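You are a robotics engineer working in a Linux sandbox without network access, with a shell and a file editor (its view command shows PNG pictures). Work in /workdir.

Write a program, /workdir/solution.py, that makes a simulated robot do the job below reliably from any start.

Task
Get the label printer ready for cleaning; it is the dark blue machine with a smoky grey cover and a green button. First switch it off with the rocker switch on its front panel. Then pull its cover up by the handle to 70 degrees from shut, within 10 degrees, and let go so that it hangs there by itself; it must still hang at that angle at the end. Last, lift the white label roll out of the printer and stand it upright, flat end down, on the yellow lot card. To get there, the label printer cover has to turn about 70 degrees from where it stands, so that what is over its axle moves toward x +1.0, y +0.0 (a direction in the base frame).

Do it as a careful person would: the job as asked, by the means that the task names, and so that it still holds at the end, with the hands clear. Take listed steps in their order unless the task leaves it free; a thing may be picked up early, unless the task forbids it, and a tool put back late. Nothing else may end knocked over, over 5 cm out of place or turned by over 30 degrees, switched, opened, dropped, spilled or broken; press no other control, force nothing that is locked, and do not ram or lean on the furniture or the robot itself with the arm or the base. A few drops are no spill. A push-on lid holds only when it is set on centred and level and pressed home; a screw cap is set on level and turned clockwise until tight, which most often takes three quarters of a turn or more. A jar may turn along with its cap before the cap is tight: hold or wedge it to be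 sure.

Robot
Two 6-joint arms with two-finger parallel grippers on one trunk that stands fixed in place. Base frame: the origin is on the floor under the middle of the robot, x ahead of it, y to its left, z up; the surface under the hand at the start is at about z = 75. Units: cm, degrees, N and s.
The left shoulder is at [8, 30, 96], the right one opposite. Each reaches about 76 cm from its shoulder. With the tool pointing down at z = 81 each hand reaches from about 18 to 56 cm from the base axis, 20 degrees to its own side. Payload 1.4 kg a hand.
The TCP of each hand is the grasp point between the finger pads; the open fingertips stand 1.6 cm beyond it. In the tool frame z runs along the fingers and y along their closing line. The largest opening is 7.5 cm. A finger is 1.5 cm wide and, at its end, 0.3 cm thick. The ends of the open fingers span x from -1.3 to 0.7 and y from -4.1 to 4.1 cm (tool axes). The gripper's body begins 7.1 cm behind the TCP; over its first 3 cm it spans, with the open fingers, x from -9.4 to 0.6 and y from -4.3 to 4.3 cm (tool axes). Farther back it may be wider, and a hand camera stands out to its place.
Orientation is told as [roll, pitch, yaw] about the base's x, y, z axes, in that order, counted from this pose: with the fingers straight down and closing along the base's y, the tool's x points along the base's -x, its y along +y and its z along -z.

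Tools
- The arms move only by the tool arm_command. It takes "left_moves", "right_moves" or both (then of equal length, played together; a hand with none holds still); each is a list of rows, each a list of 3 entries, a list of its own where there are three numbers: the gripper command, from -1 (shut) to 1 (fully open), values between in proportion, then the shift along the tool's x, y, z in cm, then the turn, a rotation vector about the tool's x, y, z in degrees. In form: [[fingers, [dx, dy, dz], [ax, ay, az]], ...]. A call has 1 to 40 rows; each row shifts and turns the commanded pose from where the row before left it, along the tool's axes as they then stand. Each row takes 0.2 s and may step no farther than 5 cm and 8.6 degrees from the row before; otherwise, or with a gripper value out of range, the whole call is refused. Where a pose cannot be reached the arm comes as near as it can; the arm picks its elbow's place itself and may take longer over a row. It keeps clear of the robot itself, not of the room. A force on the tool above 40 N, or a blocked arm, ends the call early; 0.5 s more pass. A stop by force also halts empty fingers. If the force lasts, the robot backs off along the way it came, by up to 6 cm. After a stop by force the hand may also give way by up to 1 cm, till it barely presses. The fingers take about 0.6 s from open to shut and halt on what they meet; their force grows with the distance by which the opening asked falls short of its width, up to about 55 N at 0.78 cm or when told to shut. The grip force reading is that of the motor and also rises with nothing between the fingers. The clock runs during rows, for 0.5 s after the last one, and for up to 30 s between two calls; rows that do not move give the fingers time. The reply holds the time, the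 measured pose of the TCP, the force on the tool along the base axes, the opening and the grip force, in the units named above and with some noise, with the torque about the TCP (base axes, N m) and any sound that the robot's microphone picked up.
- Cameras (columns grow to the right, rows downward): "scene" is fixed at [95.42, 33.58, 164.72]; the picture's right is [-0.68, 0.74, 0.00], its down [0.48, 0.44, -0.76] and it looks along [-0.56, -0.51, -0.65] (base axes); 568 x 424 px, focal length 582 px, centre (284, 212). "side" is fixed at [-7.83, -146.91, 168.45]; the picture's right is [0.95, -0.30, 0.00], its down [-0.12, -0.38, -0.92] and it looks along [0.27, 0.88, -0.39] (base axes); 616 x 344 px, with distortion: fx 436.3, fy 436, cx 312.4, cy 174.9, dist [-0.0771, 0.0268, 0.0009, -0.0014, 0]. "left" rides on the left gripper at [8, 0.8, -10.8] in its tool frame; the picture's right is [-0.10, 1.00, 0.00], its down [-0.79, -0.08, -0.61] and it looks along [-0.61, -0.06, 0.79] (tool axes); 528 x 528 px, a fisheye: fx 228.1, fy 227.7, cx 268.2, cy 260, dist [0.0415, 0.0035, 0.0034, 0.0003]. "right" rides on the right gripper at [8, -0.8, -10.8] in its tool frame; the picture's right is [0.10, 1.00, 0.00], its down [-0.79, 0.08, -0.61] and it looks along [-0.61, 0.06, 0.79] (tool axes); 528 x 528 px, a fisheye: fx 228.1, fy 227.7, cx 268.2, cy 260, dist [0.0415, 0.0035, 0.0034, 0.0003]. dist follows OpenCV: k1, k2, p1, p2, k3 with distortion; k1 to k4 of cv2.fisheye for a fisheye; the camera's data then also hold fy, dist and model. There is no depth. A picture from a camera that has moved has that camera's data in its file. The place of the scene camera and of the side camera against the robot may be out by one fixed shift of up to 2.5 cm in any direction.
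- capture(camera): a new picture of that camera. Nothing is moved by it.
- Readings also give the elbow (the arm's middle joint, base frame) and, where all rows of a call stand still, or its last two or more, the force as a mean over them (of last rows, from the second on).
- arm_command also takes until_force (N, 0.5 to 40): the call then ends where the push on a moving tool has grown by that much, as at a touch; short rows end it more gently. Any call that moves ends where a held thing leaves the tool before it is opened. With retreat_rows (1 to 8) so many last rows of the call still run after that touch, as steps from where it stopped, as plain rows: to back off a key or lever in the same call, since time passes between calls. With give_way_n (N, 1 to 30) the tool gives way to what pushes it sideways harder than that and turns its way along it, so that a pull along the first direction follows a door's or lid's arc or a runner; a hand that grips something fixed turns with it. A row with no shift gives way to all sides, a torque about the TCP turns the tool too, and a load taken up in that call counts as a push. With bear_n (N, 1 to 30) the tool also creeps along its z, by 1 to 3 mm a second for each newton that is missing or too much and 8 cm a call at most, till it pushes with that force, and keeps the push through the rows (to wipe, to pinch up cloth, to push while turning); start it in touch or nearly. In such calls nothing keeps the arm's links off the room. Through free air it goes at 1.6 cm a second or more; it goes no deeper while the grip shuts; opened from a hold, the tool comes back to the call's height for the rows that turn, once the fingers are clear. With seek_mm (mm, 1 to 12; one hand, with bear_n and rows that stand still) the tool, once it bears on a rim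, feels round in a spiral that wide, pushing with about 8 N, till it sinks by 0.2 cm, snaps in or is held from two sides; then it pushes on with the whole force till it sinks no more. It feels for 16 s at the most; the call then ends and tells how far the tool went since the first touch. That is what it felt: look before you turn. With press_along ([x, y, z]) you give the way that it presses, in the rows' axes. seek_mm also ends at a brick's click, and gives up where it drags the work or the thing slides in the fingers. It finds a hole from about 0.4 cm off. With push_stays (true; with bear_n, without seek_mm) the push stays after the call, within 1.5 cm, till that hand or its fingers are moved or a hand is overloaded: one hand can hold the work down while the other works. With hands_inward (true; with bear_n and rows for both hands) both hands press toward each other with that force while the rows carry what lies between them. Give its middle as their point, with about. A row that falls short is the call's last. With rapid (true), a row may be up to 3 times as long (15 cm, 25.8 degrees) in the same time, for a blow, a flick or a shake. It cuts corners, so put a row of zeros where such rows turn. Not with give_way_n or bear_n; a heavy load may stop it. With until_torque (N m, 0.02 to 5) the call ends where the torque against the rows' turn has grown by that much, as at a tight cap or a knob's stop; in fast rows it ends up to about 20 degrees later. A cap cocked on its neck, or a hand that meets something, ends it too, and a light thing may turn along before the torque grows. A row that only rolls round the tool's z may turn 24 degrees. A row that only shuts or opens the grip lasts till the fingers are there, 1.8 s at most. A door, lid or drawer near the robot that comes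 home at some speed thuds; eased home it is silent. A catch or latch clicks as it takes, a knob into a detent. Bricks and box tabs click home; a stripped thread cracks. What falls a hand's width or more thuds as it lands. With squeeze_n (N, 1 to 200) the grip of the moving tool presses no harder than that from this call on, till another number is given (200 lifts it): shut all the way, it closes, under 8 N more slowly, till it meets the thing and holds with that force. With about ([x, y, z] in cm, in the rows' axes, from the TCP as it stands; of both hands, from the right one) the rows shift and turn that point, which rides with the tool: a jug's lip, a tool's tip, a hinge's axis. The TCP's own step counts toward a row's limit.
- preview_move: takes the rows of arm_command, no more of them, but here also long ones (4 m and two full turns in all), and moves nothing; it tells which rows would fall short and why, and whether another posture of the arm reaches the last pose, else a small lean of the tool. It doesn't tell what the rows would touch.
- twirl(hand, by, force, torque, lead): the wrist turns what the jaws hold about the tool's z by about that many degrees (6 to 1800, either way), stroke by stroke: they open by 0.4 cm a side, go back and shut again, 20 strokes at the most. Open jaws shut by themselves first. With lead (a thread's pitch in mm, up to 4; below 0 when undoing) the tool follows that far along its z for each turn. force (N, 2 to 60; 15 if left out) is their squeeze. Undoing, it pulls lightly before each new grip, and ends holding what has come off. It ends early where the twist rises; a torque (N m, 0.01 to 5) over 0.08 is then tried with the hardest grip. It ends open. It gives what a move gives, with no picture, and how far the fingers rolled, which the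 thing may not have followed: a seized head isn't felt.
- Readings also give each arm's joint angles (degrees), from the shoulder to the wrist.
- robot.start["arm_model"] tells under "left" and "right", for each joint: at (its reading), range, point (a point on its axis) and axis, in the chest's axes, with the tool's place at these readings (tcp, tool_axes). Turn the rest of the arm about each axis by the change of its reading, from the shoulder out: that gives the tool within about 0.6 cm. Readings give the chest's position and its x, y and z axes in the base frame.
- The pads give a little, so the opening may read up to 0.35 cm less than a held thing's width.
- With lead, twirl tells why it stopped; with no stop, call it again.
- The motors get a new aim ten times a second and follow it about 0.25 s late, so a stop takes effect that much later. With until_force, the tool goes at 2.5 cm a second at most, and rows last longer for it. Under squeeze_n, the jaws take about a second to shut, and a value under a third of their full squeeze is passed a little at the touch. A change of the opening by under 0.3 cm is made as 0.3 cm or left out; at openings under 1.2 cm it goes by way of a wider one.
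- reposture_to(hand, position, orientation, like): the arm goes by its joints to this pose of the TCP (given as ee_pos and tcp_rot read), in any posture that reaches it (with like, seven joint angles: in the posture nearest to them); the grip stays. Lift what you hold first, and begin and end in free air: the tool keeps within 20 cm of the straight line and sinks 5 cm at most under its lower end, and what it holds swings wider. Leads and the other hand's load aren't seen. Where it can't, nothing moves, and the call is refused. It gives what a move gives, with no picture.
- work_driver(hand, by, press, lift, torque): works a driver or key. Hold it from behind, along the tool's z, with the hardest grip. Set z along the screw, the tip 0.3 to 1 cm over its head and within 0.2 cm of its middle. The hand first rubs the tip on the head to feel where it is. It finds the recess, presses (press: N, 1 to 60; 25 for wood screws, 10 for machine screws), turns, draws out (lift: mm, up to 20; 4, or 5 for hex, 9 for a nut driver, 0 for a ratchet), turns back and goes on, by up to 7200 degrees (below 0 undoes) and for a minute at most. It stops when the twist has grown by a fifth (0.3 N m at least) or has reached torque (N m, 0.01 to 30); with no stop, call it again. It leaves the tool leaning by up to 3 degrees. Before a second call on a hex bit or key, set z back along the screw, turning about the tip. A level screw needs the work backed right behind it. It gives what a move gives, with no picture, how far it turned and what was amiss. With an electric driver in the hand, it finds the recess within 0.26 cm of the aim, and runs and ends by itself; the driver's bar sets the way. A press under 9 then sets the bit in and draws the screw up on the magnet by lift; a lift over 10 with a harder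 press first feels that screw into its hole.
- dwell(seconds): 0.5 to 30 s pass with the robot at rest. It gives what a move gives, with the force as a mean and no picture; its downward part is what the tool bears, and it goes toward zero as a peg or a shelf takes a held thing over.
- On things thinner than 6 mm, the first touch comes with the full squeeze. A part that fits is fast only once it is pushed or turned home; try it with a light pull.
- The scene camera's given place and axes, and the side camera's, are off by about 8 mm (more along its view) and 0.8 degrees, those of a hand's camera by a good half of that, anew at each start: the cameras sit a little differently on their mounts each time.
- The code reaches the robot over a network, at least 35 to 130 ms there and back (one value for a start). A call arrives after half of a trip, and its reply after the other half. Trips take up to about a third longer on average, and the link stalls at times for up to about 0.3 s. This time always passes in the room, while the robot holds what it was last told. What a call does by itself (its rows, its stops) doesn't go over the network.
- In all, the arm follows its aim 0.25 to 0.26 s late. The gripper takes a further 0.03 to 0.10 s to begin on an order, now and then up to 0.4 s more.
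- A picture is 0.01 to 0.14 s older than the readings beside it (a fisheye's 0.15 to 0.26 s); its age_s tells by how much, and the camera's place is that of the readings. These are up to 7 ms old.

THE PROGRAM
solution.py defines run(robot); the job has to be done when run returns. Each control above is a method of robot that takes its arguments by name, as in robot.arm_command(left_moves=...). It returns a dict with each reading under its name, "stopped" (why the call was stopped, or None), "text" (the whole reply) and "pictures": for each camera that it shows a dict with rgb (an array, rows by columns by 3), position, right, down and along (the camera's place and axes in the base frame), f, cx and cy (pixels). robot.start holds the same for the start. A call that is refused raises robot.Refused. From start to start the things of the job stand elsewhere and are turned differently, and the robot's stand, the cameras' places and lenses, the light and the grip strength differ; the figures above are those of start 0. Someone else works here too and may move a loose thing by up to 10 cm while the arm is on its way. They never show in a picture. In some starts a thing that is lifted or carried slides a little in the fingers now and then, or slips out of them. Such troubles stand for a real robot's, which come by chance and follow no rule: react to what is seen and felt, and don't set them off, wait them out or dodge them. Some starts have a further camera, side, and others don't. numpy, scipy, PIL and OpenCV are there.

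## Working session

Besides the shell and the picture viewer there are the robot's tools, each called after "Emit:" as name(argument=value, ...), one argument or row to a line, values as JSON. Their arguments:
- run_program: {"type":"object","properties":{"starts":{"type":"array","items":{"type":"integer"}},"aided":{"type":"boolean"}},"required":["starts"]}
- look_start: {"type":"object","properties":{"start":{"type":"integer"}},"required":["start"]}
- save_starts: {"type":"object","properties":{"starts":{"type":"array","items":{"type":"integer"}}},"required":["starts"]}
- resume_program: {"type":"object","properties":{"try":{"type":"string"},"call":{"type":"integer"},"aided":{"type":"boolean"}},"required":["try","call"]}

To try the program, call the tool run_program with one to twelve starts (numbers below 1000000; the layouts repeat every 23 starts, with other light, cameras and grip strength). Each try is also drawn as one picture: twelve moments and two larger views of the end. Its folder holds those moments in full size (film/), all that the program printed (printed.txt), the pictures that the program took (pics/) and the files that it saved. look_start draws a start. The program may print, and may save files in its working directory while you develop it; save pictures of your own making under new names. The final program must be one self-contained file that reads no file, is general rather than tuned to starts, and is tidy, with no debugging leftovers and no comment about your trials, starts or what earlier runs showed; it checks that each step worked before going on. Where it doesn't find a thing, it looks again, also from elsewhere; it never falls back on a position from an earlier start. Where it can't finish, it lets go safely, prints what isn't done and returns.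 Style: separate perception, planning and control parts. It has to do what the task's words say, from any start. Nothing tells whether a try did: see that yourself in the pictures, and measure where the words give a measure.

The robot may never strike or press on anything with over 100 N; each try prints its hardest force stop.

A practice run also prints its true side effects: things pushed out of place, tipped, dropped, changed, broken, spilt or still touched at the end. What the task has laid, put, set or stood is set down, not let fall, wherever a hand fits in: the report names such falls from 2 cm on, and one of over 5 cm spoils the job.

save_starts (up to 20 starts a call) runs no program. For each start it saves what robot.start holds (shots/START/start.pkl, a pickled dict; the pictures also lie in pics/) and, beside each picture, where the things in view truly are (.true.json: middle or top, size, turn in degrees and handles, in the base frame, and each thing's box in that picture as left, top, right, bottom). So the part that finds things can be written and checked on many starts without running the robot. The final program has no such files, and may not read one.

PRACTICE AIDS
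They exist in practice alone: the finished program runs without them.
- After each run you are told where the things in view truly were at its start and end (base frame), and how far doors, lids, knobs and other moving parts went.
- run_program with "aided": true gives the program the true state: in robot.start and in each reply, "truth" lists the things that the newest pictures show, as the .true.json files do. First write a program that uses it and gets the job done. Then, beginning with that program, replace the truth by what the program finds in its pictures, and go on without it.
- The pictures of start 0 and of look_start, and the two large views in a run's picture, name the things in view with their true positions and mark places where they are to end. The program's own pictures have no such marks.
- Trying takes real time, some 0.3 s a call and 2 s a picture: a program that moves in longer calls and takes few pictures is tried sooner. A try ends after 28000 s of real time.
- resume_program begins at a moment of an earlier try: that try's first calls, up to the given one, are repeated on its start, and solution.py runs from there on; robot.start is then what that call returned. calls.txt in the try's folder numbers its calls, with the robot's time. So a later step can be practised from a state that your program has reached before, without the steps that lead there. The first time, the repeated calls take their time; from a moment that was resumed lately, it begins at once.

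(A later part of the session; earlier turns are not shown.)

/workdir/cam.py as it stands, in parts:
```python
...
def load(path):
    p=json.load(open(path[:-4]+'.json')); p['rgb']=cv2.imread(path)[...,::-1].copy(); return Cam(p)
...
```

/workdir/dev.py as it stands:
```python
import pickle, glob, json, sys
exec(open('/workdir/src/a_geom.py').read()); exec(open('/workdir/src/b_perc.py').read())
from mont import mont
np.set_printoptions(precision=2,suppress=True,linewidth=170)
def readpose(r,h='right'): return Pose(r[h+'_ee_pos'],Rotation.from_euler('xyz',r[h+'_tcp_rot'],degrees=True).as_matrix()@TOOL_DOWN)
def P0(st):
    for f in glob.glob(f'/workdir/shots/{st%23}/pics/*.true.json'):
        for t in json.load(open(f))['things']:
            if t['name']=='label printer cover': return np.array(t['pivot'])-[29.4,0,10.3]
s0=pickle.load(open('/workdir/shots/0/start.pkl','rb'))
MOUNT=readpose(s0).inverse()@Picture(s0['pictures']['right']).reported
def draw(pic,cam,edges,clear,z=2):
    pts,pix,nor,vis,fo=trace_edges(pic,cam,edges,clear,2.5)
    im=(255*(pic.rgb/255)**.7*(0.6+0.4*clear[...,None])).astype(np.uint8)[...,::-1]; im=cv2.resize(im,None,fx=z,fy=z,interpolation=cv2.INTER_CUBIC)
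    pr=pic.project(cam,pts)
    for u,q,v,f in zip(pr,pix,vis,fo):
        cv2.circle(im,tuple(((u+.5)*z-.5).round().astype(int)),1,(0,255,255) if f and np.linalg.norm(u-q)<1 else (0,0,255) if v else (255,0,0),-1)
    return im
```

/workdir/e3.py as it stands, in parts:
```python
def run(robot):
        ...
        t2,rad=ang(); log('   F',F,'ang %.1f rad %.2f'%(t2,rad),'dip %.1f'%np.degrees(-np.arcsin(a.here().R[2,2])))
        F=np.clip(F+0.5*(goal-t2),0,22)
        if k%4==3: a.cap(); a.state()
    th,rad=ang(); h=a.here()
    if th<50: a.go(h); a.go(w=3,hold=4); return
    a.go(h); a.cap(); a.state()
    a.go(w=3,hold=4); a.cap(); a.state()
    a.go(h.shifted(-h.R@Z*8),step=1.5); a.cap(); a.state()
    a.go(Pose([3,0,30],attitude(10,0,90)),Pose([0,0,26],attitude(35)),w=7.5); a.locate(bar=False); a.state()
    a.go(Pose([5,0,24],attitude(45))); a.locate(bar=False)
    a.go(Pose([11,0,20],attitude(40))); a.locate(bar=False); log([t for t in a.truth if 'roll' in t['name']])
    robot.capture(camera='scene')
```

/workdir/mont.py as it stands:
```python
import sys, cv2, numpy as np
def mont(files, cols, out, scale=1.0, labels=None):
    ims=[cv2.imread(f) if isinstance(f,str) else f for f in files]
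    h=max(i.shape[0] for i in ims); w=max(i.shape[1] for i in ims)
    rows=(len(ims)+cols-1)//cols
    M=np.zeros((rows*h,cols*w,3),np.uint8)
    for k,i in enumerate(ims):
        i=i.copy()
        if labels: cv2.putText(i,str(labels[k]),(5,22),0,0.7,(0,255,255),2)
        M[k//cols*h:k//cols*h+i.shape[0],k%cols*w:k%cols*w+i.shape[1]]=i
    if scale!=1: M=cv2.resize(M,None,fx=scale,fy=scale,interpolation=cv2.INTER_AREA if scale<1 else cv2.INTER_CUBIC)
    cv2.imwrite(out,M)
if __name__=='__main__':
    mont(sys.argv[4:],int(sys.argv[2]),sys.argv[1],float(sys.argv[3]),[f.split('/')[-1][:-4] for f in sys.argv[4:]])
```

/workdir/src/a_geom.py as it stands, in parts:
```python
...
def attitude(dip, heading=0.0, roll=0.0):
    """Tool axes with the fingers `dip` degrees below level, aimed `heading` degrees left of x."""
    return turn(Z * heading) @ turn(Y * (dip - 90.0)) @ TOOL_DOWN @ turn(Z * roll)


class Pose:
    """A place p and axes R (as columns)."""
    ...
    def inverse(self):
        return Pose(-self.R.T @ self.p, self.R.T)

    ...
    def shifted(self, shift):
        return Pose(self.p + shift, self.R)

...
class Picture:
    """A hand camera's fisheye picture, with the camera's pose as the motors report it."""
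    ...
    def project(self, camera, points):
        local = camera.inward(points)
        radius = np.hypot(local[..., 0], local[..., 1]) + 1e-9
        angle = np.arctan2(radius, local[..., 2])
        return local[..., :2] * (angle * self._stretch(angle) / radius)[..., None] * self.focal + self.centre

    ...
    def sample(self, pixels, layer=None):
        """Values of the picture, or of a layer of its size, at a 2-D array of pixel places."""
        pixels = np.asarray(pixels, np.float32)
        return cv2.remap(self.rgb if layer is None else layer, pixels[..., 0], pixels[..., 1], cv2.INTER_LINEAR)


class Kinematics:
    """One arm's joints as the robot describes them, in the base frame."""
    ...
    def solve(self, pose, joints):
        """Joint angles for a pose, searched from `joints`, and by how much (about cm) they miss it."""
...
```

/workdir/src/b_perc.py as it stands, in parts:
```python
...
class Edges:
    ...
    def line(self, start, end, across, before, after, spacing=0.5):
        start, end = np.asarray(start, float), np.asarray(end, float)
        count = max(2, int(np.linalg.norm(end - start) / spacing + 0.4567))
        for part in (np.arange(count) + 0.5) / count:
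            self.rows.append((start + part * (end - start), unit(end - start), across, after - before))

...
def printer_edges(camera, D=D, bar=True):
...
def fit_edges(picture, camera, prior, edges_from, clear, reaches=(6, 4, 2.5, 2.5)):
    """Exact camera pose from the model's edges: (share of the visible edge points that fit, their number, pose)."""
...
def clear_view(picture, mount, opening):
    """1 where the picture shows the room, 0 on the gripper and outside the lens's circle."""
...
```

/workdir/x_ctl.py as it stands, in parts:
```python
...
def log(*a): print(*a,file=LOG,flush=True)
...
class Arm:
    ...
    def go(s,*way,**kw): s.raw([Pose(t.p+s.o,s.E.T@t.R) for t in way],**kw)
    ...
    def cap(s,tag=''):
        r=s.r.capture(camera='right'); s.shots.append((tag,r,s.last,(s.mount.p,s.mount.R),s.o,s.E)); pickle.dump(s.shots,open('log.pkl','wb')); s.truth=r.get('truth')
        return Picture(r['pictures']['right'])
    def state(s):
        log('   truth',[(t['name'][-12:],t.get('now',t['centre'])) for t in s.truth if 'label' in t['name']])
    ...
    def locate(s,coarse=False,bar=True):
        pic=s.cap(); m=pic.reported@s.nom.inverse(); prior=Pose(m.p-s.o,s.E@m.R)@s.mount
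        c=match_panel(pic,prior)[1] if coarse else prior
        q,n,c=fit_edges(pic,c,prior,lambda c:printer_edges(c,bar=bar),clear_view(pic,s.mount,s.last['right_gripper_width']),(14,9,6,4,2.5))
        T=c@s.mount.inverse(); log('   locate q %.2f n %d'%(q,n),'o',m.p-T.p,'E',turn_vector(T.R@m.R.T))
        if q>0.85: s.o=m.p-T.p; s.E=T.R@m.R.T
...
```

View /workdir/v/a.png

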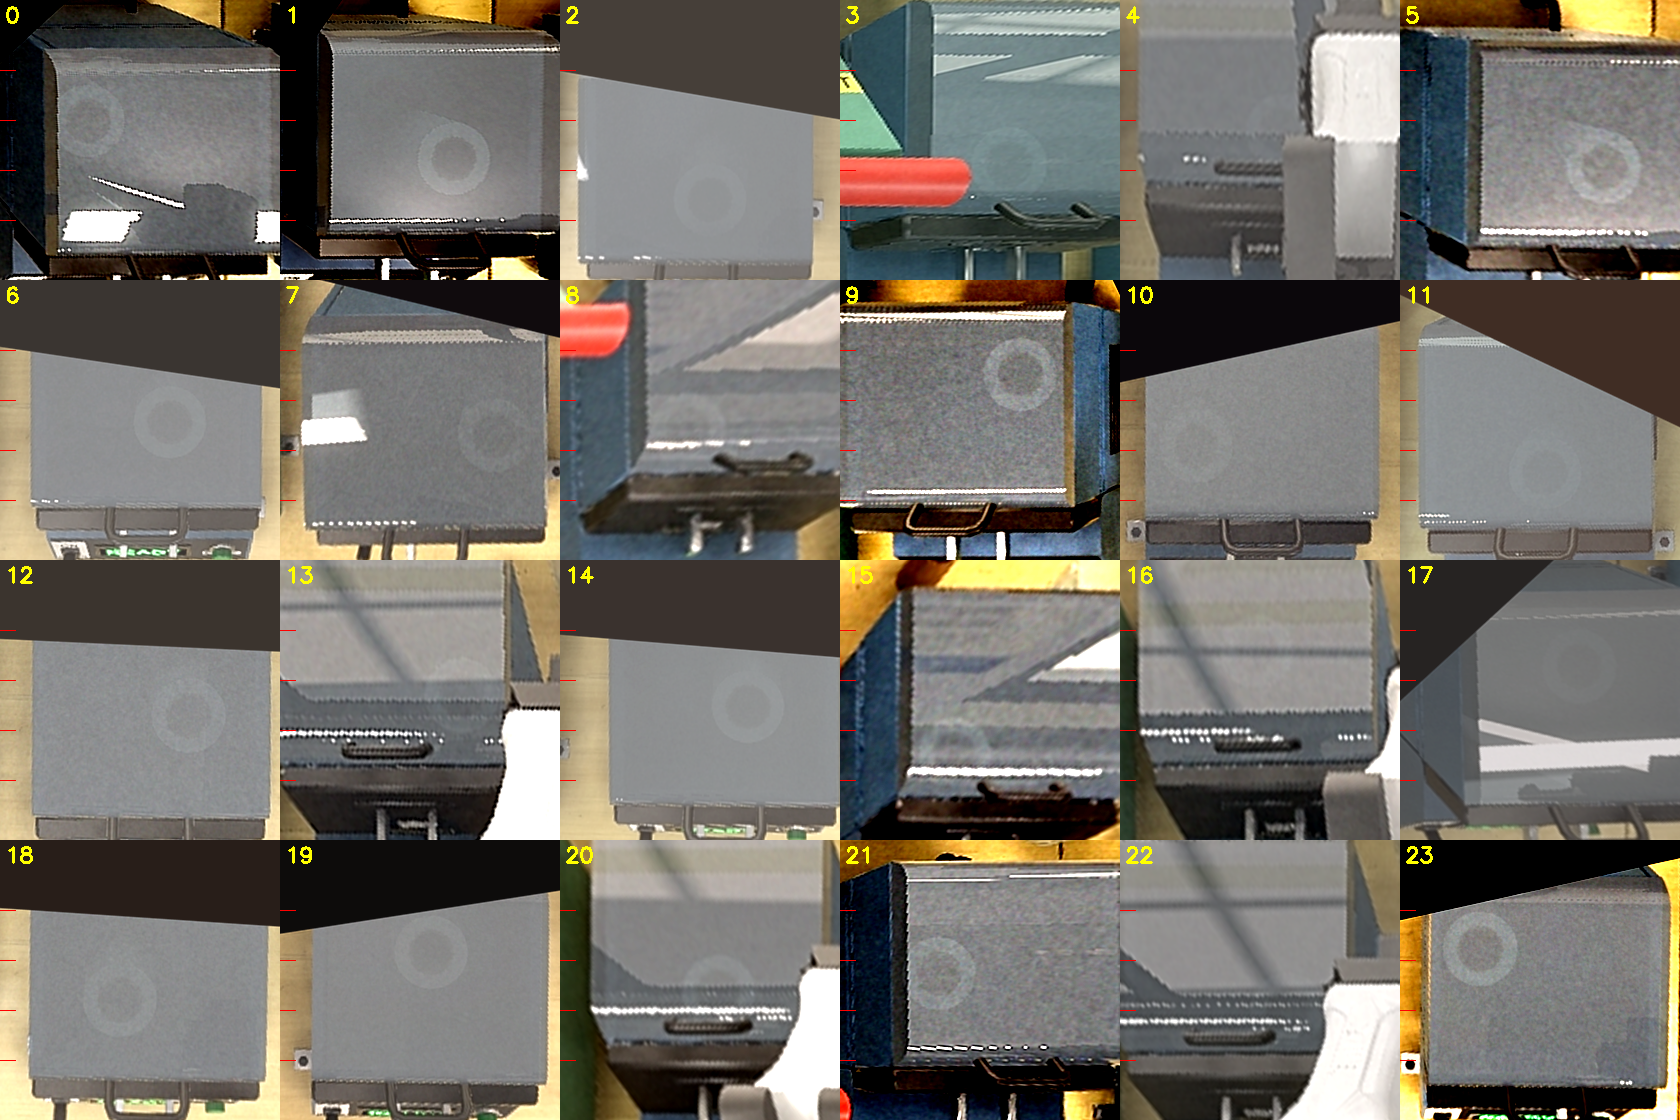

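```bash
cd /workdir; python3 - <<'E'
s=open('e3.py').read()
i=s.index("    a.go(Pose([3,0,30],attitude(10,0,90))")
s=s[:i]+'''    a.go(Pose([3,0,30],attitude(10,0,90)),Pose([-6,0,26],attitude(40)),w=7.5); a.locate(bar=False); a.state()
    a.go(Pose([-2,0,24],attitude(55))); a.locate(bar=False)
    a.go(Pose([6,0,20],attitude(52))); a.cap()
    a.go(Pose([11,0,16],attitude(48,15))); a.cap()
    a.go(Pose([6,0,22],attitude(50,15,50)),Pose([11,0,19],attitude(55,15,100))); a.cap()
    log([t for t in a.truth if 'roll' in t['name']])
    a.go(Pose([6,0,22],attitude(50,15,50)),Pose([-2,0,24],attitude(55))); a.locate(bar=False)
'''
open('e4.py','w').write(s)
E
cat src/a_geom.py src/b_perc.py x_ctl.py e4.py > solution.py
cat > r1.py <<'E'
from dev import *
K=Kinematics(s0,'right')
for P in ([43.8,-20],[48.8,-5],[48.8,-10],[48.8,-20]):
  q=K.home; o=[]
  for t in (Pose([3,0,30],attitude(10,0,90)),Pose([-6,0,26],attitude(40)),Pose([-2,0,24],attitude(55)),Pose([6,0,20],attitude(52)),Pose([11,0,16],attitude(48,15)),Pose([6,0,22],attitude(50,15,50)),Pose([11,0,19],attitude(55,15,100))):
    q,m=K.solve(t.shifted([*P,81.4]),K.home); o.append(m)
  print(P,np.array(o))
E
python3 r1.py
```

```text
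[43.8, -20] [0. 0. 0. 0. 0. 0. 0.]
[48.8, -5] [0. 0. 0. 0. 0. 0. 0.]
[48.8, -10] [0. 0. 0. 0. 0. 0. 0.]
[48.8, -20] [0. 0. 0. 0. 0. 0. 0.]
```

Emit:
run_program(
  starts=[9,19,21,0],
  aided=true,
)

```text
start 9: the program ran to its end; ended at 76 s after 85 calls; force stops 0; side effects: none; picture: runs/009_start9/film.png
truly, at the start (base frame, cm): label printer power switch middle [48.2, -1.2, 82.8], turned to 50.0 degrees (shut 0.0, open 50.0); label printer cover middle [67.9, -10.0, 92.8], turned to -0.0 degrees (shut 0.0, open 100.0); lot card middle [29.0, -7.0, 75.0], turned -85.0 degrees; date coder heat switch middle [47.3, 34.0, 81.8], turned to -0.0 degrees (shut 0.0, open 50.0); check weigher power switch middle [49.2, -37.2, 82.8], turned to 50.0 degrees (shut 0.0, open 50.0); pre-inked stamp middle [35.0, -21.0, 78.9], turned -90.0 degrees; label printer print button middle [49.0, -17.8, 82.9], slid to -0.0 (shut 0.0, open 0.5); packing list middle [32.0, 20.0, 75.0], its own corners [[23.9, 10.0, 75.0], [38.6, 9.0, 75.0], [40.1, 30.0, 75.0], [25.4, 31.0, 75.0]], 100% lying open; sample pouch middle [32.0, 52.0, 75.2]; check weigher tare button middle [50.0, -58.0, 82.9], slid to -0.0 (shut 0.0, open 0.5); check weigher pan middle [65.5, -48.0, 86.8], slid to -0.0 (shut -0.3, open 1.1); pouch sealer time dial middle [47.9, 62.0, 82.2], turned to 0.0 degrees (shut 0.0, open 120.0); date coder arm middle [70.0, 24.0, 105.8], turned to -0.0 degrees (shut 0.0, open 34.0); pouch sealer power switch middle [48.2, 69.5, 82.8], turned to 50.0 degrees (shut 0.0, open 50.0); sample pouch middle [32.0, 68.0, 75.2]; code scanner power switch middle [49.2, -72.0, 82.8], turned to 50.0 degrees (shut 0.0, open 50.0)
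truly, at the end (base frame, cm): label printer power switch middle [47.3, -1.2, 81.8], turned to -0.0 degrees (shut 0.0, open 50.0); label printer cover middle [75.7, -10.0, 101.8], turned to 70.3 degrees (shut 0.0, open 100.0); started label roll middle [70.9, -15.2, 87.5], turned -68.0 degrees; lot card middle [29.0, -7.0, 75.0], turned -85.0 degrees; date coder heat switch middle [47.3, 34.0, 81.8], turned to -0.0 degrees (shut 0.0, open 50.0); packing list middle [32.0, 20.0, 75.0], its own corners [[23.9, 10.0, 75.0], [38.6, 9.0, 75.0], [40.1, 30.0, 75.0], [25.4, 31.0, 75.0]], 100% lying open; label printer print button middle [49.0, -17.8, 82.9], slid to -0.0 (shut 0.0, open 0.5); sample pouch middle [32.0, 52.0, 75.2]; pre-inked stamp middle [35.0, -21.0, 78.9], turned -90.0 degrees; pouch sealer time dial middle [47.9, 62.0, 82.2], turned to 0.0 degrees (shut 0.0, open 120.0); check weigher power switch middle [49.2, -37.2, 82.8], turned to 50.0 degrees (shut 0.0, open 50.0); date coder arm middle [70.0, 24.0, 105.8], turned to -0.0 degrees (shut 0.0, open 34.0); pouch sealer power switch middle [48.2, 69.5, 82.8], turned to 50.0 degrees (shut 0.0, open 50.0); sample pouch middle [32.0, 68.0, 75.2]
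truly, parts that move: label printer power switch turns from 0 (shut) to 50 (open) degrees: 50 at the start, -0 to 50 on the way, -0 at the end; label printer cover turns from 0 (shut) to 100 (open) degrees: -0 at the start, -0 to 70.6 on the way, 70.3 at the end; date coder heat switch turns from 0 (shut) to 50 (open) degrees: -0 at the start, -0 to -0 on the way, -0 at the end; check weigher power switch turns from 0 (shut) to 50 (open) degrees: 50 at the start, 50 to 50 on the way, 50 at the end; label printer print button slides from 0 (shut) to 5 (open) mm: -0 at the start, -0 to -0 on the way, -0 at the end; check weigher tare button slides from 0 (shut) to 5 (open) mm: -0 at the start, -0 to -0 on the way, -0 at the end; check weigher pan slides from -3 (shut) to 11 (open) mm: -0 at the start, -0 to -0 on the way, -0 at the end; pouch sealer time dial turns from 0 (shut) to 120 (open) degrees: 0 at the start, 0 to 0 on the way, 0 at the end

start 19: the program ran to its end; ended at 81 s after 83 calls; force stops 0; side effects: none; picture: runs/009_start19/film.png
truly, at the start (base frame, cm): label printer power switch middle [48.2, -1.2, 82.8], turned to 50.0 degrees (shut 0.0, open 50.0); label printer cover middle [67.9, -10.0, 92.8], turned to -0.0 degrees (shut 0.0, open 100.0); lot card middle [29.0, -7.0, 75.0], turned -85.0 degrees; date coder heat switch middle [47.3, 34.0, 81.8], turned to -0.0 degrees (shut 0.0, open 50.0); check weigher power switch middle [49.2, -37.2, 82.8], turned to 50.0 degrees (shut 0.0, open 50.0); pre-inked stamp middle [35.0, -21.0, 78.9], turned -90.0 degrees; label printer print button middle [49.0, -17.8, 82.9], slid to -0.0 (shut 0.0, open 0.5); packing list middle [32.0, 20.0, 75.0], its own corners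 [[23.9, 10.0, 75.0], [38.6, 9.0, 75.0], [40.1, 30.0, 75.0], [25.4, 31.0, 75.0]], 100% lying open; sample pouch middle [32.0, 52.0, 75.2]; check weigher tare button middle [50.0, -58.0, 82.9], slid to -0.0 (shut 0.0, open 0.5); check weigher pan middle [65.5, -48.0, 86.8], slid to -0.0 (shut -0.3, open 1.1); pouch sealer time dial middle [47.9, 62.0, 82.2], turned to 0.0 degrees (shut 0.0, open 120.0); date coder arm middle [70.0, 24.0, 105.8], turned to -0.0 degrees (shut 0.0, open 34.0); pouch sealer power switch middle [48.2, 69.5, 82.8], turned to 50.0 degrees (shut 0.0, open 50.0); sample pouch middle [32.0, 68.0, 75.2]; code scanner power switch middle [49.2, -72.0, 82.8], turned to 50.0 degrees (shut 0.0, open 50.0)
truly, at the end (base frame, cm): label printer power switch middle [47.3, -1.2, 81.8], turned to -0.0 degrees (shut 0.0, open 50.0); label printer cover middle [75.4, -10.0, 101.7], turned to 68.2 degrees (shut 0.0, open 100.0); started label roll middle [69.9, -10.6, 87.5], turned 43.0 degrees; lot card middle [29.0, -7.0, 75.0], turned -85.0 degrees; date coder heat switch middle [47.3, 34.0, 81.8], turned to -0.0 degrees (shut 0.0, open 50.0); packing list middle [32.0, 20.0, 75.0], its own corners [[23.9, 10.0, 75.0], [38.6, 9.0, 75.0], [40.1, 30.0, 75.0], [25.4, 31.0, 75.0]], 100% lying open; label printer print button middle [49.0, -17.8, 82.9], slid to -0.0 (shut 0.0, open 0.5); sample pouch middle [32.0, 52.0, 75.2]; pre-inked stamp middle [35.0, -21.0, 78.9], turned -90.0 degrees; pouch sealer time dial middle [47.9, 62.0, 82.2], turned to 0.0 degrees (shut 0.0, open 120.0); check weigher power switch middle [49.2, -37.2, 82.8], turned to 50.0 degrees (shut 0.0, open 50.0); date coder arm middle [70.0, 24.0, 105.8], turned to -0.0 degrees (shut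 0.0, open 34.0); pouch sealer power switch middle [48.2, 69.5, 82.8], turned to 50.0 degrees (shut 0.0, open 50.0); sample pouch middle [32.0, 68.0, 75.2]
truly, parts that move: label printer power switch turns from 0 (shut) to 50 (open) degrees: 50 at the start, -0 to 50 on the way, -0 at the end; label printer cover turns from 0 (shut) to 100 (open) degrees: -0 at the start, -0 to 68.4 on the way, 68.2 at the end; date coder heat switch turns from 0 (shut) to 50 (open) degrees: -0 at the start, -0 to -0 on the way, -0 at the end; check weigher power switch turns from 0 (shut) to 50 (open) degrees: 50 at the start, 50 to 50 on the way, 50 at the end; label printer print button slides from 0 (shut) to 5 (open) mm: -0 at the start, -0 to -0 on the way, -0 at the end; check weigher tare button slides from 0 (shut) to 5 (open) mm: -0 at the start, -0 to -0 on the way, -0 at the end; check weigher pan slides from -3 (shut) to 11 (open) mm: -0 at the start, -0 to -0 on the way, -0 at the end; pouch sealer time dial turns from 0 (shut) to 120 (open) degrees: 0 at the start, 0 to 0 on the way, 0 at the end

start 21: the program ran to its end; ended at 75 s after 83 calls; force stops 0; side effects: none; picture: runs/009_start21/film.png
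truly, at the start (base frame, cm): label printer power switch middle [48.2, -1.2, 82.8], turned to 50.0 degrees (shut 0.0, open 50.0); label printer cover middle [67.9, -10.0, 92.8], turned to -0.0 degrees (shut 0.0, open 100.0); lot card middle [29.0, -7.0, 75.0], turned -85.0 degrees; date coder heat switch middle [47.3, 34.0, 81.8], turned to -0.0 degrees (shut 0.0, open 50.0); check weigher power switch middle [49.2, -37.2, 82.8], turned to 50.0 degrees (shut 0.0, open 50.0); pre-inked stamp middle [35.0, -21.0, 78.9], turned -90.0 degrees; label printer print button middle [49.0, -17.8, 82.9], slid to -0.0 (shut 0.0, open 0.5); packing list middle [32.0, 20.0, 75.0], its own corners [[23.9, 10.0, 75.0], [38.6, 9.0, 75.0], [40.1, 30.0, 75.0], [25.4, 31.0, 75.0]], 100% lying open; sample pouch middle [32.0, 52.0, 75.2]; check weigher tare button middle [50.0, -58.0, 82.9], slid to -0.0 (shut 0.0, open 0.5); check weigher pan middle [65.5, -48.0, 86.8], slid to -0.0 (shut -0.3, open 1.1); pouch sealer time dial middle [47.9, 62.0, 82.2], turned to 0.0 degrees (shut 0.0, open 120.0); date coder arm middle [70.0, 24.0, 105.8], turned to -0.0 degrees (shut 0.0, open 34.0); pouch sealer power switch middle [48.2, 69.5, 82.8], turned to 50.0 degrees (shut 0.0, open 50.0); sample pouch middle [32.0, 68.0, 75.2]; code scanner power switch middle [49.2, -72.0, 82.8], turned to 50.0 degrees (shut 0.0, open 50.0)
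truly, at the end (base frame, cm): label printer power switch middle [47.3, -1.2, 81.8], turned to -0.0 degrees (shut 0.0, open 50.0); label printer cover middle [75.4, -10.0, 101.7], turned to 68.3 degrees (shut 0.0, open 100.0); started label roll middle [67.2, -4.4, 87.5], turned 175.0 degrees; lot card middle [29.0, -7.0, 75.0], turned -85.0 degrees; date coder heat switch middle [47.3, 34.0, 81.8], turned to -0.0 degrees (shut 0.0, open 50.0); packing list middle [32.0, 20.0, 75.0], its own corners [[23.9, 10.0, 75.0], [38.6, 9.0, 75.0], [40.1, 30.0, 75.0], [25.4, 31.0, 75.0]], 100% lying open; label printer print button middle [49.0, -17.8, 82.9], slid to -0.0 (shut 0.0, open 0.5); sample pouch middle [32.0, 52.0, 75.2]; pre-inked stamp middle [35.0, -21.0, 78.9], turned -90.0 degrees; pouch sealer time dial middle [47.9, 62.0, 82.2], turned to 0.0 degrees (shut 0.0, open 120.0); check weigher power switch middle [49.2, -37.2, 82.8], turned to 50.0 degrees (shut 0.0, open 50.0); date coder arm middle [70.0, 24.0, 105.8], turned to -0.0 degrees (shut 0.0, open 34.0); pouch sealer power switch middle [48.2, 69.5, 82.8], turned to 50.0 degrees (shut 0.0, open 50.0); sample pouch middle [32.0, 68.0, 75.2]; pouch sealer arm middle [67.4, 65.0, 96.4], turned to -0.0 degrees (shut 0.0, open 32.0)
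truly, parts that move: label printer power switch turns from 0 (shut) to 50 (open) degrees: 50 at the start, -0 to 50 on the way, -0 at the end; label printer cover turns from 0 (shut) to 100 (open) degrees: -0 at the start, -0 to 68.9 on the way, 68.3 at the end; date coder heat switch turns from 0 (shut) to 50 (open) degrees: -0 at the start, -0 to -0 on the way, -0 at the end; check weigher power switch turns from 0 (shut) to 50 (open) degrees: 50 at the start, 50 to 50 on the way, 50 at the end; label printer print button slides from 0 (shut) to 5 (open) mm: -0 at the start, -0 to -0 on the way, -0 at the end; check weigher tare button slides from 0 (shut) to 5 (open) mm: -0 at the start, -0 to -0 on the way, -0 at the end; check weigher pan slides from -3 (shut) to 11 (open) mm: -0 at the start, -0 to -0 on the way, -0 at the end; pouch sealer time dial turns from 0 (shut) to 120 (open) degrees: 0 at the start, 0 to 0 on the way, 0 at the end

start 0: the program ran to its end; ended at 78 s after 85 calls; force stops 0; side effects: none; picture: runs/009_start0/film.png
truly, at the start (base frame, cm): label printer power switch middle [43.2, -6.2, 82.8], turned to 50.0 degrees (shut 0.0, open 50.0); label printer cover middle [62.9, -15.0, 92.8], turned to -0.0 degrees (shut 0.0, open 100.0); lot card middle [24.0, -12.0, 75.0], turned -85.0 degrees; date coder heat switch middle [42.3, 29.0, 81.8], turned to -0.0 degrees (shut 0.0, open 50.0); check weigher power switch middle [44.2, -42.2, 82.8], turned to 50.0 degrees (shut 0.0, open 50.0); pre-inked stamp middle [30.0, -26.0, 78.9], turned -90.0 degrees; packing list middle [27.0, 15.0, 75.0], its own corners [[18.9, 5.0, 75.0], [33.6, 4.0, 75.0], [35.1, 25.0, 75.0], [20.4, 26.0, 75.0]], 100% lying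 open; sample pouch middle [27.0, 47.0, 75.2]; pouch sealer time dial middle [42.9, 57.0, 82.2], turned to 0.0 degrees (shut 0.0, open 120.0); check weigher pan middle [60.5, -53.0, 86.8], slid to -0.0 (shut -0.3, open 1.1); date coder arm middle [65.0, 19.0, 105.8], turned to -0.0 degrees (shut 0.0, open 34.0); check weigher tare button middle [45.0, -63.0, 82.9], slid to -0.0 (shut 0.0, open 0.5); pouch sealer power switch middle [43.2, 64.5, 82.8], turned to 50.0 degrees (shut 0.0, open 50.0); sample pouch middle [27.0, 63.0, 75.2]; pouch sealer arm middle [62.4, 60.0, 96.4], turned to -0.0 degrees (shut 0.0, open 32.0); weighing cup middle [82.0, -31.5, 79.0], turned -90.0 degrees
truly, at the end (base frame, cm): label printer power switch middle [42.3, -6.2, 81.8], turned to -0.0 degrees (shut 0.0, open 50.0); label printer cover middle [70.4, -15.0, 101.7], turned to 68.1 degrees (shut 0.0, open 100.0); started label roll middle [65.4, -9.0, 87.5], turned 27.0 degrees; lot card middle [24.0, -12.0, 75.0], turned -85.0 degrees; date coder heat switch middle [42.3, 29.0, 81.8], turned to -0.0 degrees (shut 0.0, open 50.0); label printer print button middle [44.0, -22.8, 82.9], slid to -0.0 (shut 0.0, open 0.5); packing list middle [27.0, 15.0, 75.0], its own corners [[18.9, 5.0, 75.0], [33.6, 4.0, 75.0], [35.1, 25.0, 75.0], [20.4, 26.0, 75.0]], 100% lying open; sample pouch middle [27.0, 47.0, 75.2]; pouch sealer time dial middle [42.9, 57.0, 82.2], turned to 0.0 degrees (shut 0.0, open 120.0); pre-inked stamp middle [30.0, -26.0, 78.9], turned -90.0 degrees; date coder arm middle [65.0, 19.0, 105.8], turned to -0.0 degrees (shut 0.0, open 34.0); check weigher power switch middle [44.2, -42.2, 82.8], turned to 50.0 degrees (shut 0.0, open 50.0); pouch sealer power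 switch middle [43.2, 64.5, 82.8], turned to 50.0 degrees (shut 0.0, open 50.0); sample pouch middle [27.0, 63.0, 75.2]; pouch sealer arm middle [62.4, 60.0, 96.4], turned to -0.0 degrees (shut 0.0, open 32.0)
truly, parts that move: label printer power switch turns from 0 (shut) to 50 (open) degrees: 50 at the start, -0 to 50 on the way, -0 at the end; label printer cover turns from 0 (shut) to 100 (open) degrees: -0 at the start, -0 to 68.3 on the way, 68.1 at the end; date coder heat switch turns from 0 (shut) to 50 (open) degrees: -0 at the start, -0 to -0 on the way, -0 at the end; check weigher power switch turns from 0 (shut) to 50 (open) degrees: 50 at the start, 50 to 50 on the way, 50 at the end; pouch sealer time dial turns from 0 (shut) to 120 (open) degrees: 0 at the start, 0 to 0 on the way, 0 at the end; check weigher pan slides from -3 (shut) to 11 (open) mm: -0 at the start, -0 to -0 on the way, -0 at the end; date coder arm turns from 0 (shut) to 34 (open) degrees: -0 at the start, -0 to -0 on the way, -0 at the end; check weigher tare button slides from 0 (shut) to 5 (open) mm: -0 at the start, -0 to -0 on the way, -0 at the end
```

```bash
cd /workdir; F=""; for s in 9 19 21 0; do F="$F $(ls runs/009_start$s/pics/*right.png | tail -6 | head -5)"; done; python3 mont.py v/a.png 5 0.72 $F; for s in 9 19 21 0; do grep -E "locate|^\[" runs/009_start$s/log.txt | tail -4; grep -c "out of reach" runs/009_start$s/log.txt; done
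```

```text
   locate q 1.00 n 197 o [ 49.41 -10.38  80.95] E [ 6.66 -1.35 -3.43]
   locate q 1.00 n 216 o [ 49.59 -10.62  80.93] E [ 5.55 -2.54 -4.44]
[{'name': 'started label roll', 'centre': [70.9, -15.2, 87.5], 'size': [7.2, 7.2, 5.5], 'yaw': -68.0, 'tilt': 0, 'foot_top_z': [84.8, 90.3]}]
   locate q 1.00 n 216 o [ 49.51 -10.34  80.97] E [ 5.44 -2.15 -4.86]
0
   locate q 1.00 n 152 o [ 49.43 -10.52  80.67] E [-0.03 -2.23 -0.95]
   locate q 1.00 n 216 o [ 49.59 -10.72  80.69] E [-0.52 -2.92 -0.48]
[{'name': 'started label roll', 'centre': [69.9, -10.6, 87.5], 'size': [7.2, 7.2, 5.5], 'yaw': 43.0, 'tilt': 0, 'foot_top_z': [84.8, 90.3]}]
   locate q 1.00 n 216 o [ 49.37 -10.57  80.73] E [-0.42 -2.75 -0.92]
0
   locate q 1.00 n 185 o [ 49.16 -10.18  81.34] E [-3.17 -0.65  1.72]
   locate q 1.00 n 216 o [ 49.47 -10.43  81.23] E [-2.74 -1.49  2.45]
[{'name': 'started label roll', 'centre': [67.2, -4.4, 87.5], 'size': [7.2, 7.2, 5.5], 'yaw': 175.0, 'tilt': 0, 'foot_top_z': [84.8, 90.3]}]
   locate q 1.00 n 216 o [ 49.45 -10.24  81.4 ] E [-2.48 -1.09  2.34]
0
   locate q 1.00 n 174 o [ 44.35 -15.44  80.6 ] E [-4.55 -2.12  1.55]
   locate q 1.00 n 215 o [ 44.53 -15.46  80.67] E [-4.   -2.97  3.17]
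[{'name': 'started label roll', 'centre': [65.4, -9.0, 87.5], 'size': [7.2, 7.2, 5.5], 'yaw': 27.0, 'tilt': 0, 'foot_top_z': [84.8, 90.3]}]
   locate q 1.00 n 216 o [ 44.32 -15.34  80.72] E [-3.67 -2.71  2.72]
0
```

View /workdir/v/a.png

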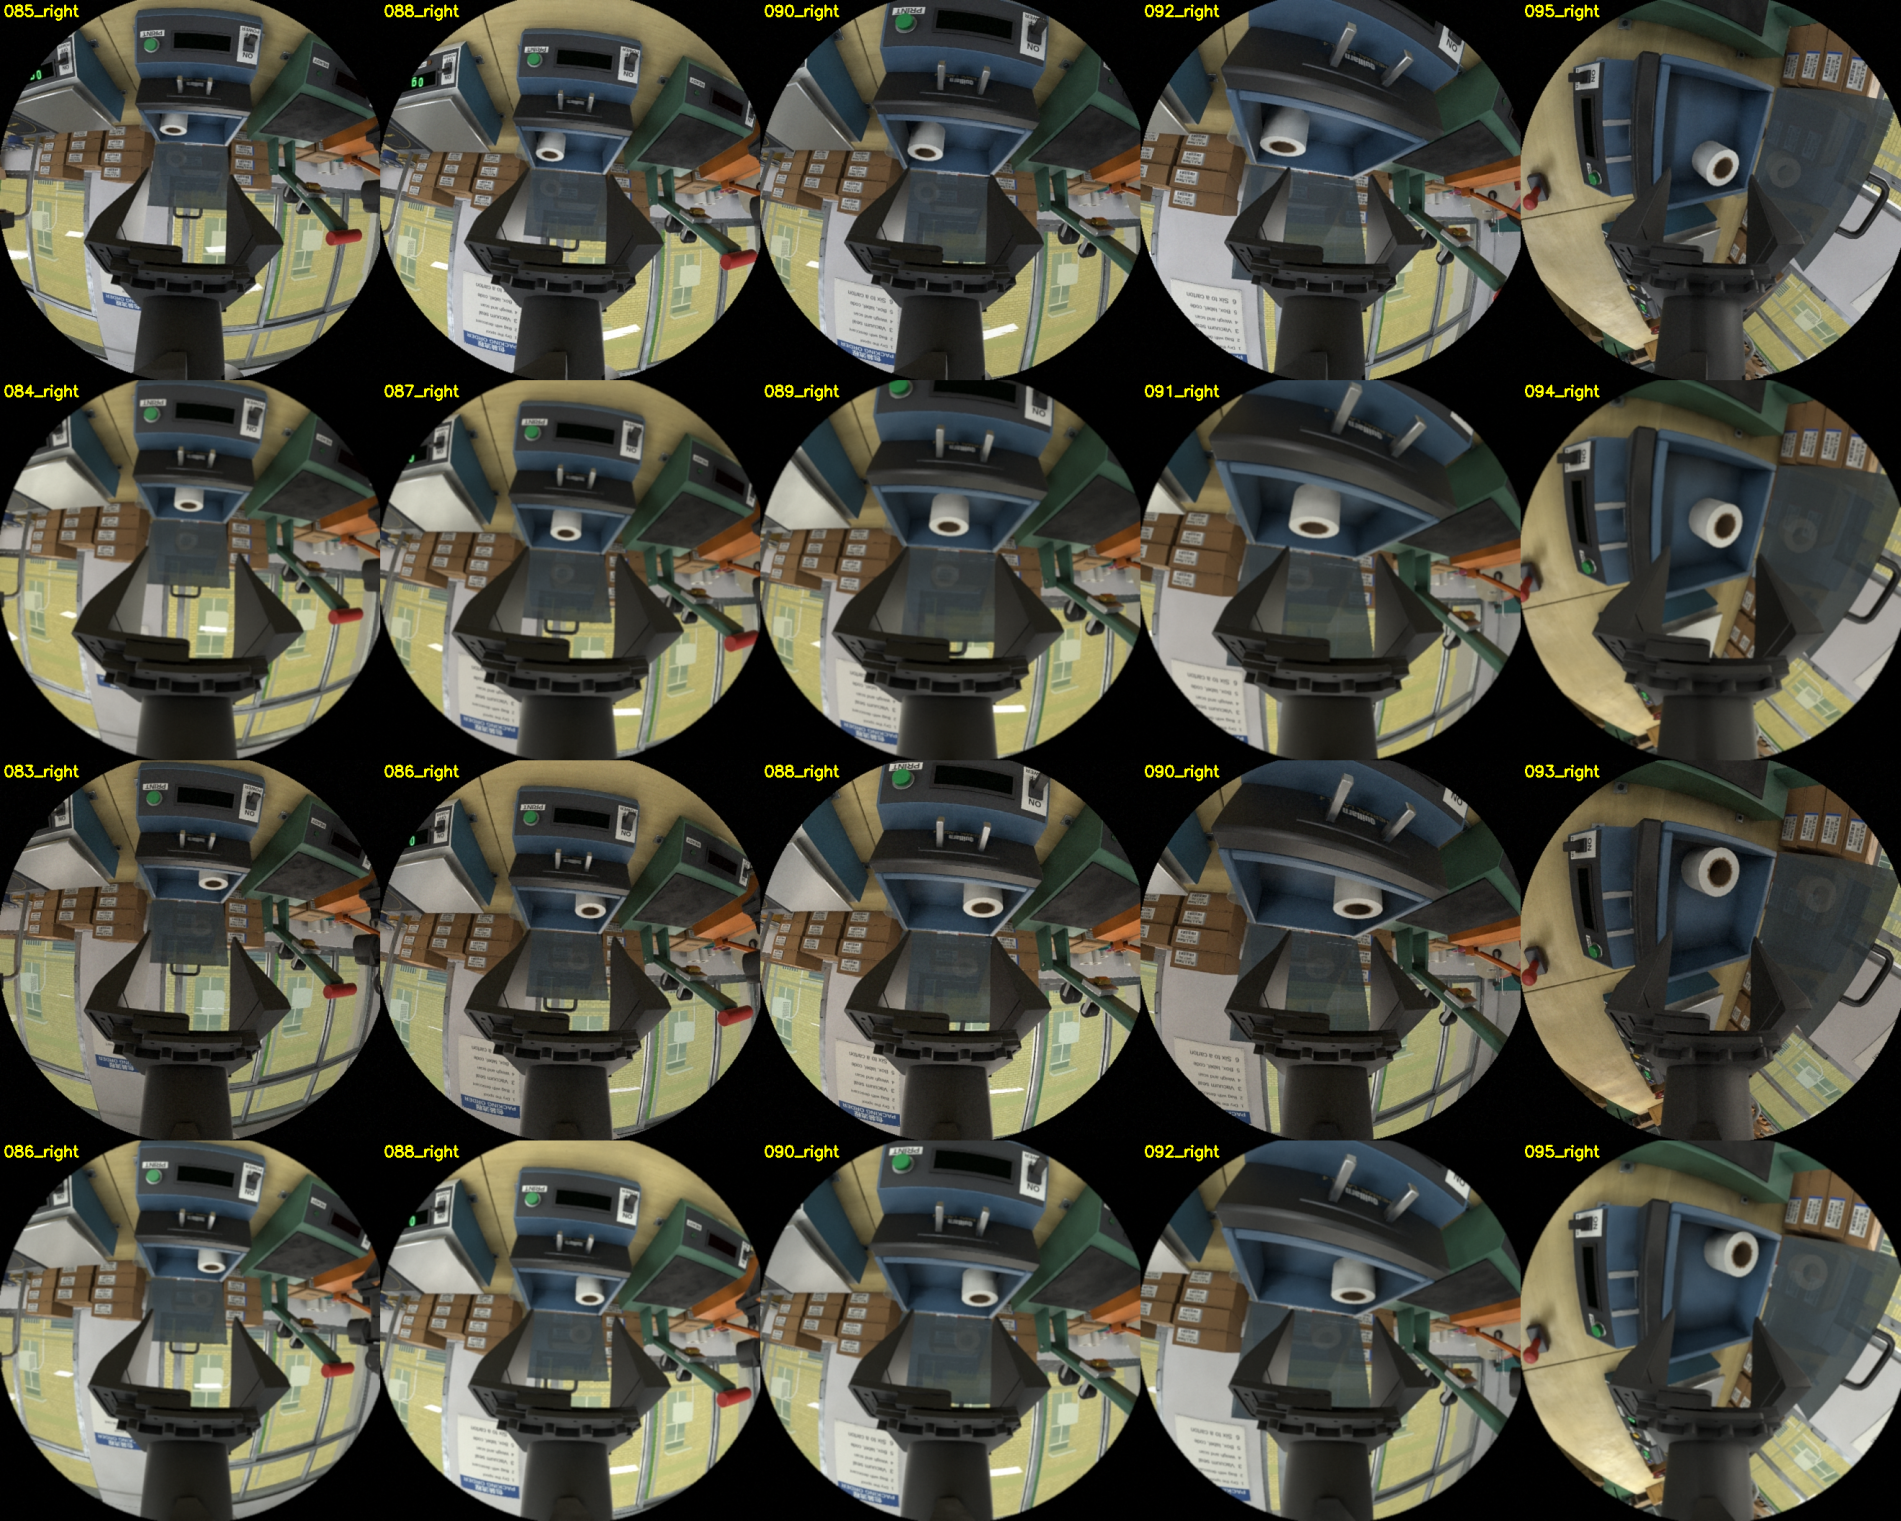

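```bash
cd /workdir; cat > r3.py <<'E'
from dev import *
def entries(run):
    out=[]
    for tag,r,last,(mp,mR),o,E in pickle.load(open(f'runs/{run}/log.pkl','rb')):
        if 'right' not in r['pictures']: continue
        pic=Picture(r['pictures']['right']); m=pic.reported@MOUNT.inverse(); mount=Pose(mp,mR)
        out.append(dict(pic=pic,prior=Pose(m.p-o,E@m.R)@mount,mount=mount,w=last['right_gripper_width'],truth=r.get('truth'),last=last,tag=tag))
    return out
if __name__=='__main__':
  ims=[]
  for st in (9,19):
    es=entries(f'009_start{st}')
    for k in (-5,-2):
        e=es[k]; pic=e['pic']; clear=clear_view(pic,e['mount'],e['w'])
        q,n,c=fit_edges(pic,e['prior'],e['prior'],lambda c:printer_edges(c,bar=False),clear,(14,9,6,4,2.5)); print(q,n,c.p)
        xs,ys=np.meshgrid(np.arange(33,3,-.04),np.arange(15,-15,-.04),indexing='ij')
        im=pic.sample(pic.project(c,np.stack([xs,ys,0*xs+10],-1))); im=(255*(im/255)**.6).astype(np.uint8)[...,::-1].copy()
        for x in range(4,33): cv2.line(im,(0,int((33-x)*25)),(25 if x%5==0 else 10,int((33-x)*25)),(0,0,255),1); cv2.circle(im,(375,int((33-x)*25)),2 if x%5==0 else 1,(0,0,255),-1)
        for y in range(-14,15): cv2.circle(im,(int((15-y)*25),450),2 if y%5==0 else 1,(0,0,255),-1)
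        ims.append(im)
  mont(ims,2,'v/a.png')
E
python3 r3.py; cat t2.py
```

```text
1.0 216 [-15.76   0.18  28.23]
0.5046728971962616 108 [ 2.5   4.42 29.33]
1.0 216 [-14.12  -0.51  27.6 ]
0.5026455026455027 95 [ 3.54  5.73 25.35]
from dev import *
from scipy.sparse import lil_matrix
data=pickle.load(open('fit1.pkl','rb'))
V=[]
for st,p,c,prior,m,w,q,tool in data:
    pic=Picture(p); clear=clear_view(pic,m,w)
    qq,n,c=fit_edges(pic,c,prior,printer_edges,clear)
    if qq>0.7: V.append([pic,c,prior,clear,st,m,tool])
for f in ['010','012','015','017','019','026']:
    p=json.load(open(f'runs/003_start1/pics/{f}_right.json')); p['rgb']=cv2.imread(f'runs/003_start1/pics/{f}_right.png')[...,::-1]
    pic=Picture(p); prior=pic.reported.shifted(-P0(1)); clear=clear_view(pic,MOUNT,7.5)
    qq,n,c=fit_edges(pic,prior.nudged(np.array([-.6,-.2,-.2,3.2,3,-1.])) if f in('019','026') else match_panel(pic,prior)[1],prior,printer_edges,clear,(14,9,6,4,2.5))
    print(f,qq)
    if qq>0.7: V.append([pic,c,prior,clear,1,MOUNT,prior@MOUNT.inverse()])
keys=[k for k in D if not k.startswith('bt_') and k!='plate_y']
for it in range(4):
    obs=[trace_edges(v[0],v[1],printer_edges(v[1],D),v[3],4 if it<3 else 2.5) for v in V]
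    # linear model of points in D
    base=[printer_edges(v[1],D)[0] for v in V]
    J=[np.stack([(printer_edges(v[1],{**D,k:D[k]+1e-4})[0]-b)/1e-4 for k in keys],-1) for v,b in zip(V,base)]
    nk=len(keys)
    def res(x):
        r=[]; d=dict(zip(keys,x[:nk]+[D[k] for k in keys]))
        for i,(v,o) in enumerate(zip(V,obs)):
            f=o[4]; c=v[1].nudged(x[nk+6*i:nk+6*i+6])
            r.append(np.sum((v[0].project(c,base[i][f]+J[i][f]@x[:nk])-o[1][f])*o[2][f],-1)/0.4)
        r.append([((d['pw_y0']+d['pw_y1'])/2-8.8)/.01,((d['pr_y0']+d['pr_y1'])/2+7.8)/.01,(d['pw_lo']+d['pw_hi'])/.01]); r.append(x[:nk]/0.5)
        return np.concatenate(r)
    s=least_squares(res,np.zeros(nk+6*len(V)),loss='soft_l1',max_nfev=15)
    for k,dx in zip(keys,s.x): D[k]=round(float(D[k]+dx),3)
    for i,v in enumerate(V): v[1]=v[1].nudged(s.x[nk+6*i:nk+6*i+6])
    print(it,np.median(np.abs(s.fun))*.4,len(s.fun))
print(D)
for v in V:
    T=v[1]@v[5].inverse(); print(v[4],'%.2f'%fit_edges(v[0],v[1],v[2],lambda c:printer_edges(c,D),v[3],(2.5,))[0],T.p-v[6].p,turn_vector(T.R@v[6].R.T))
```

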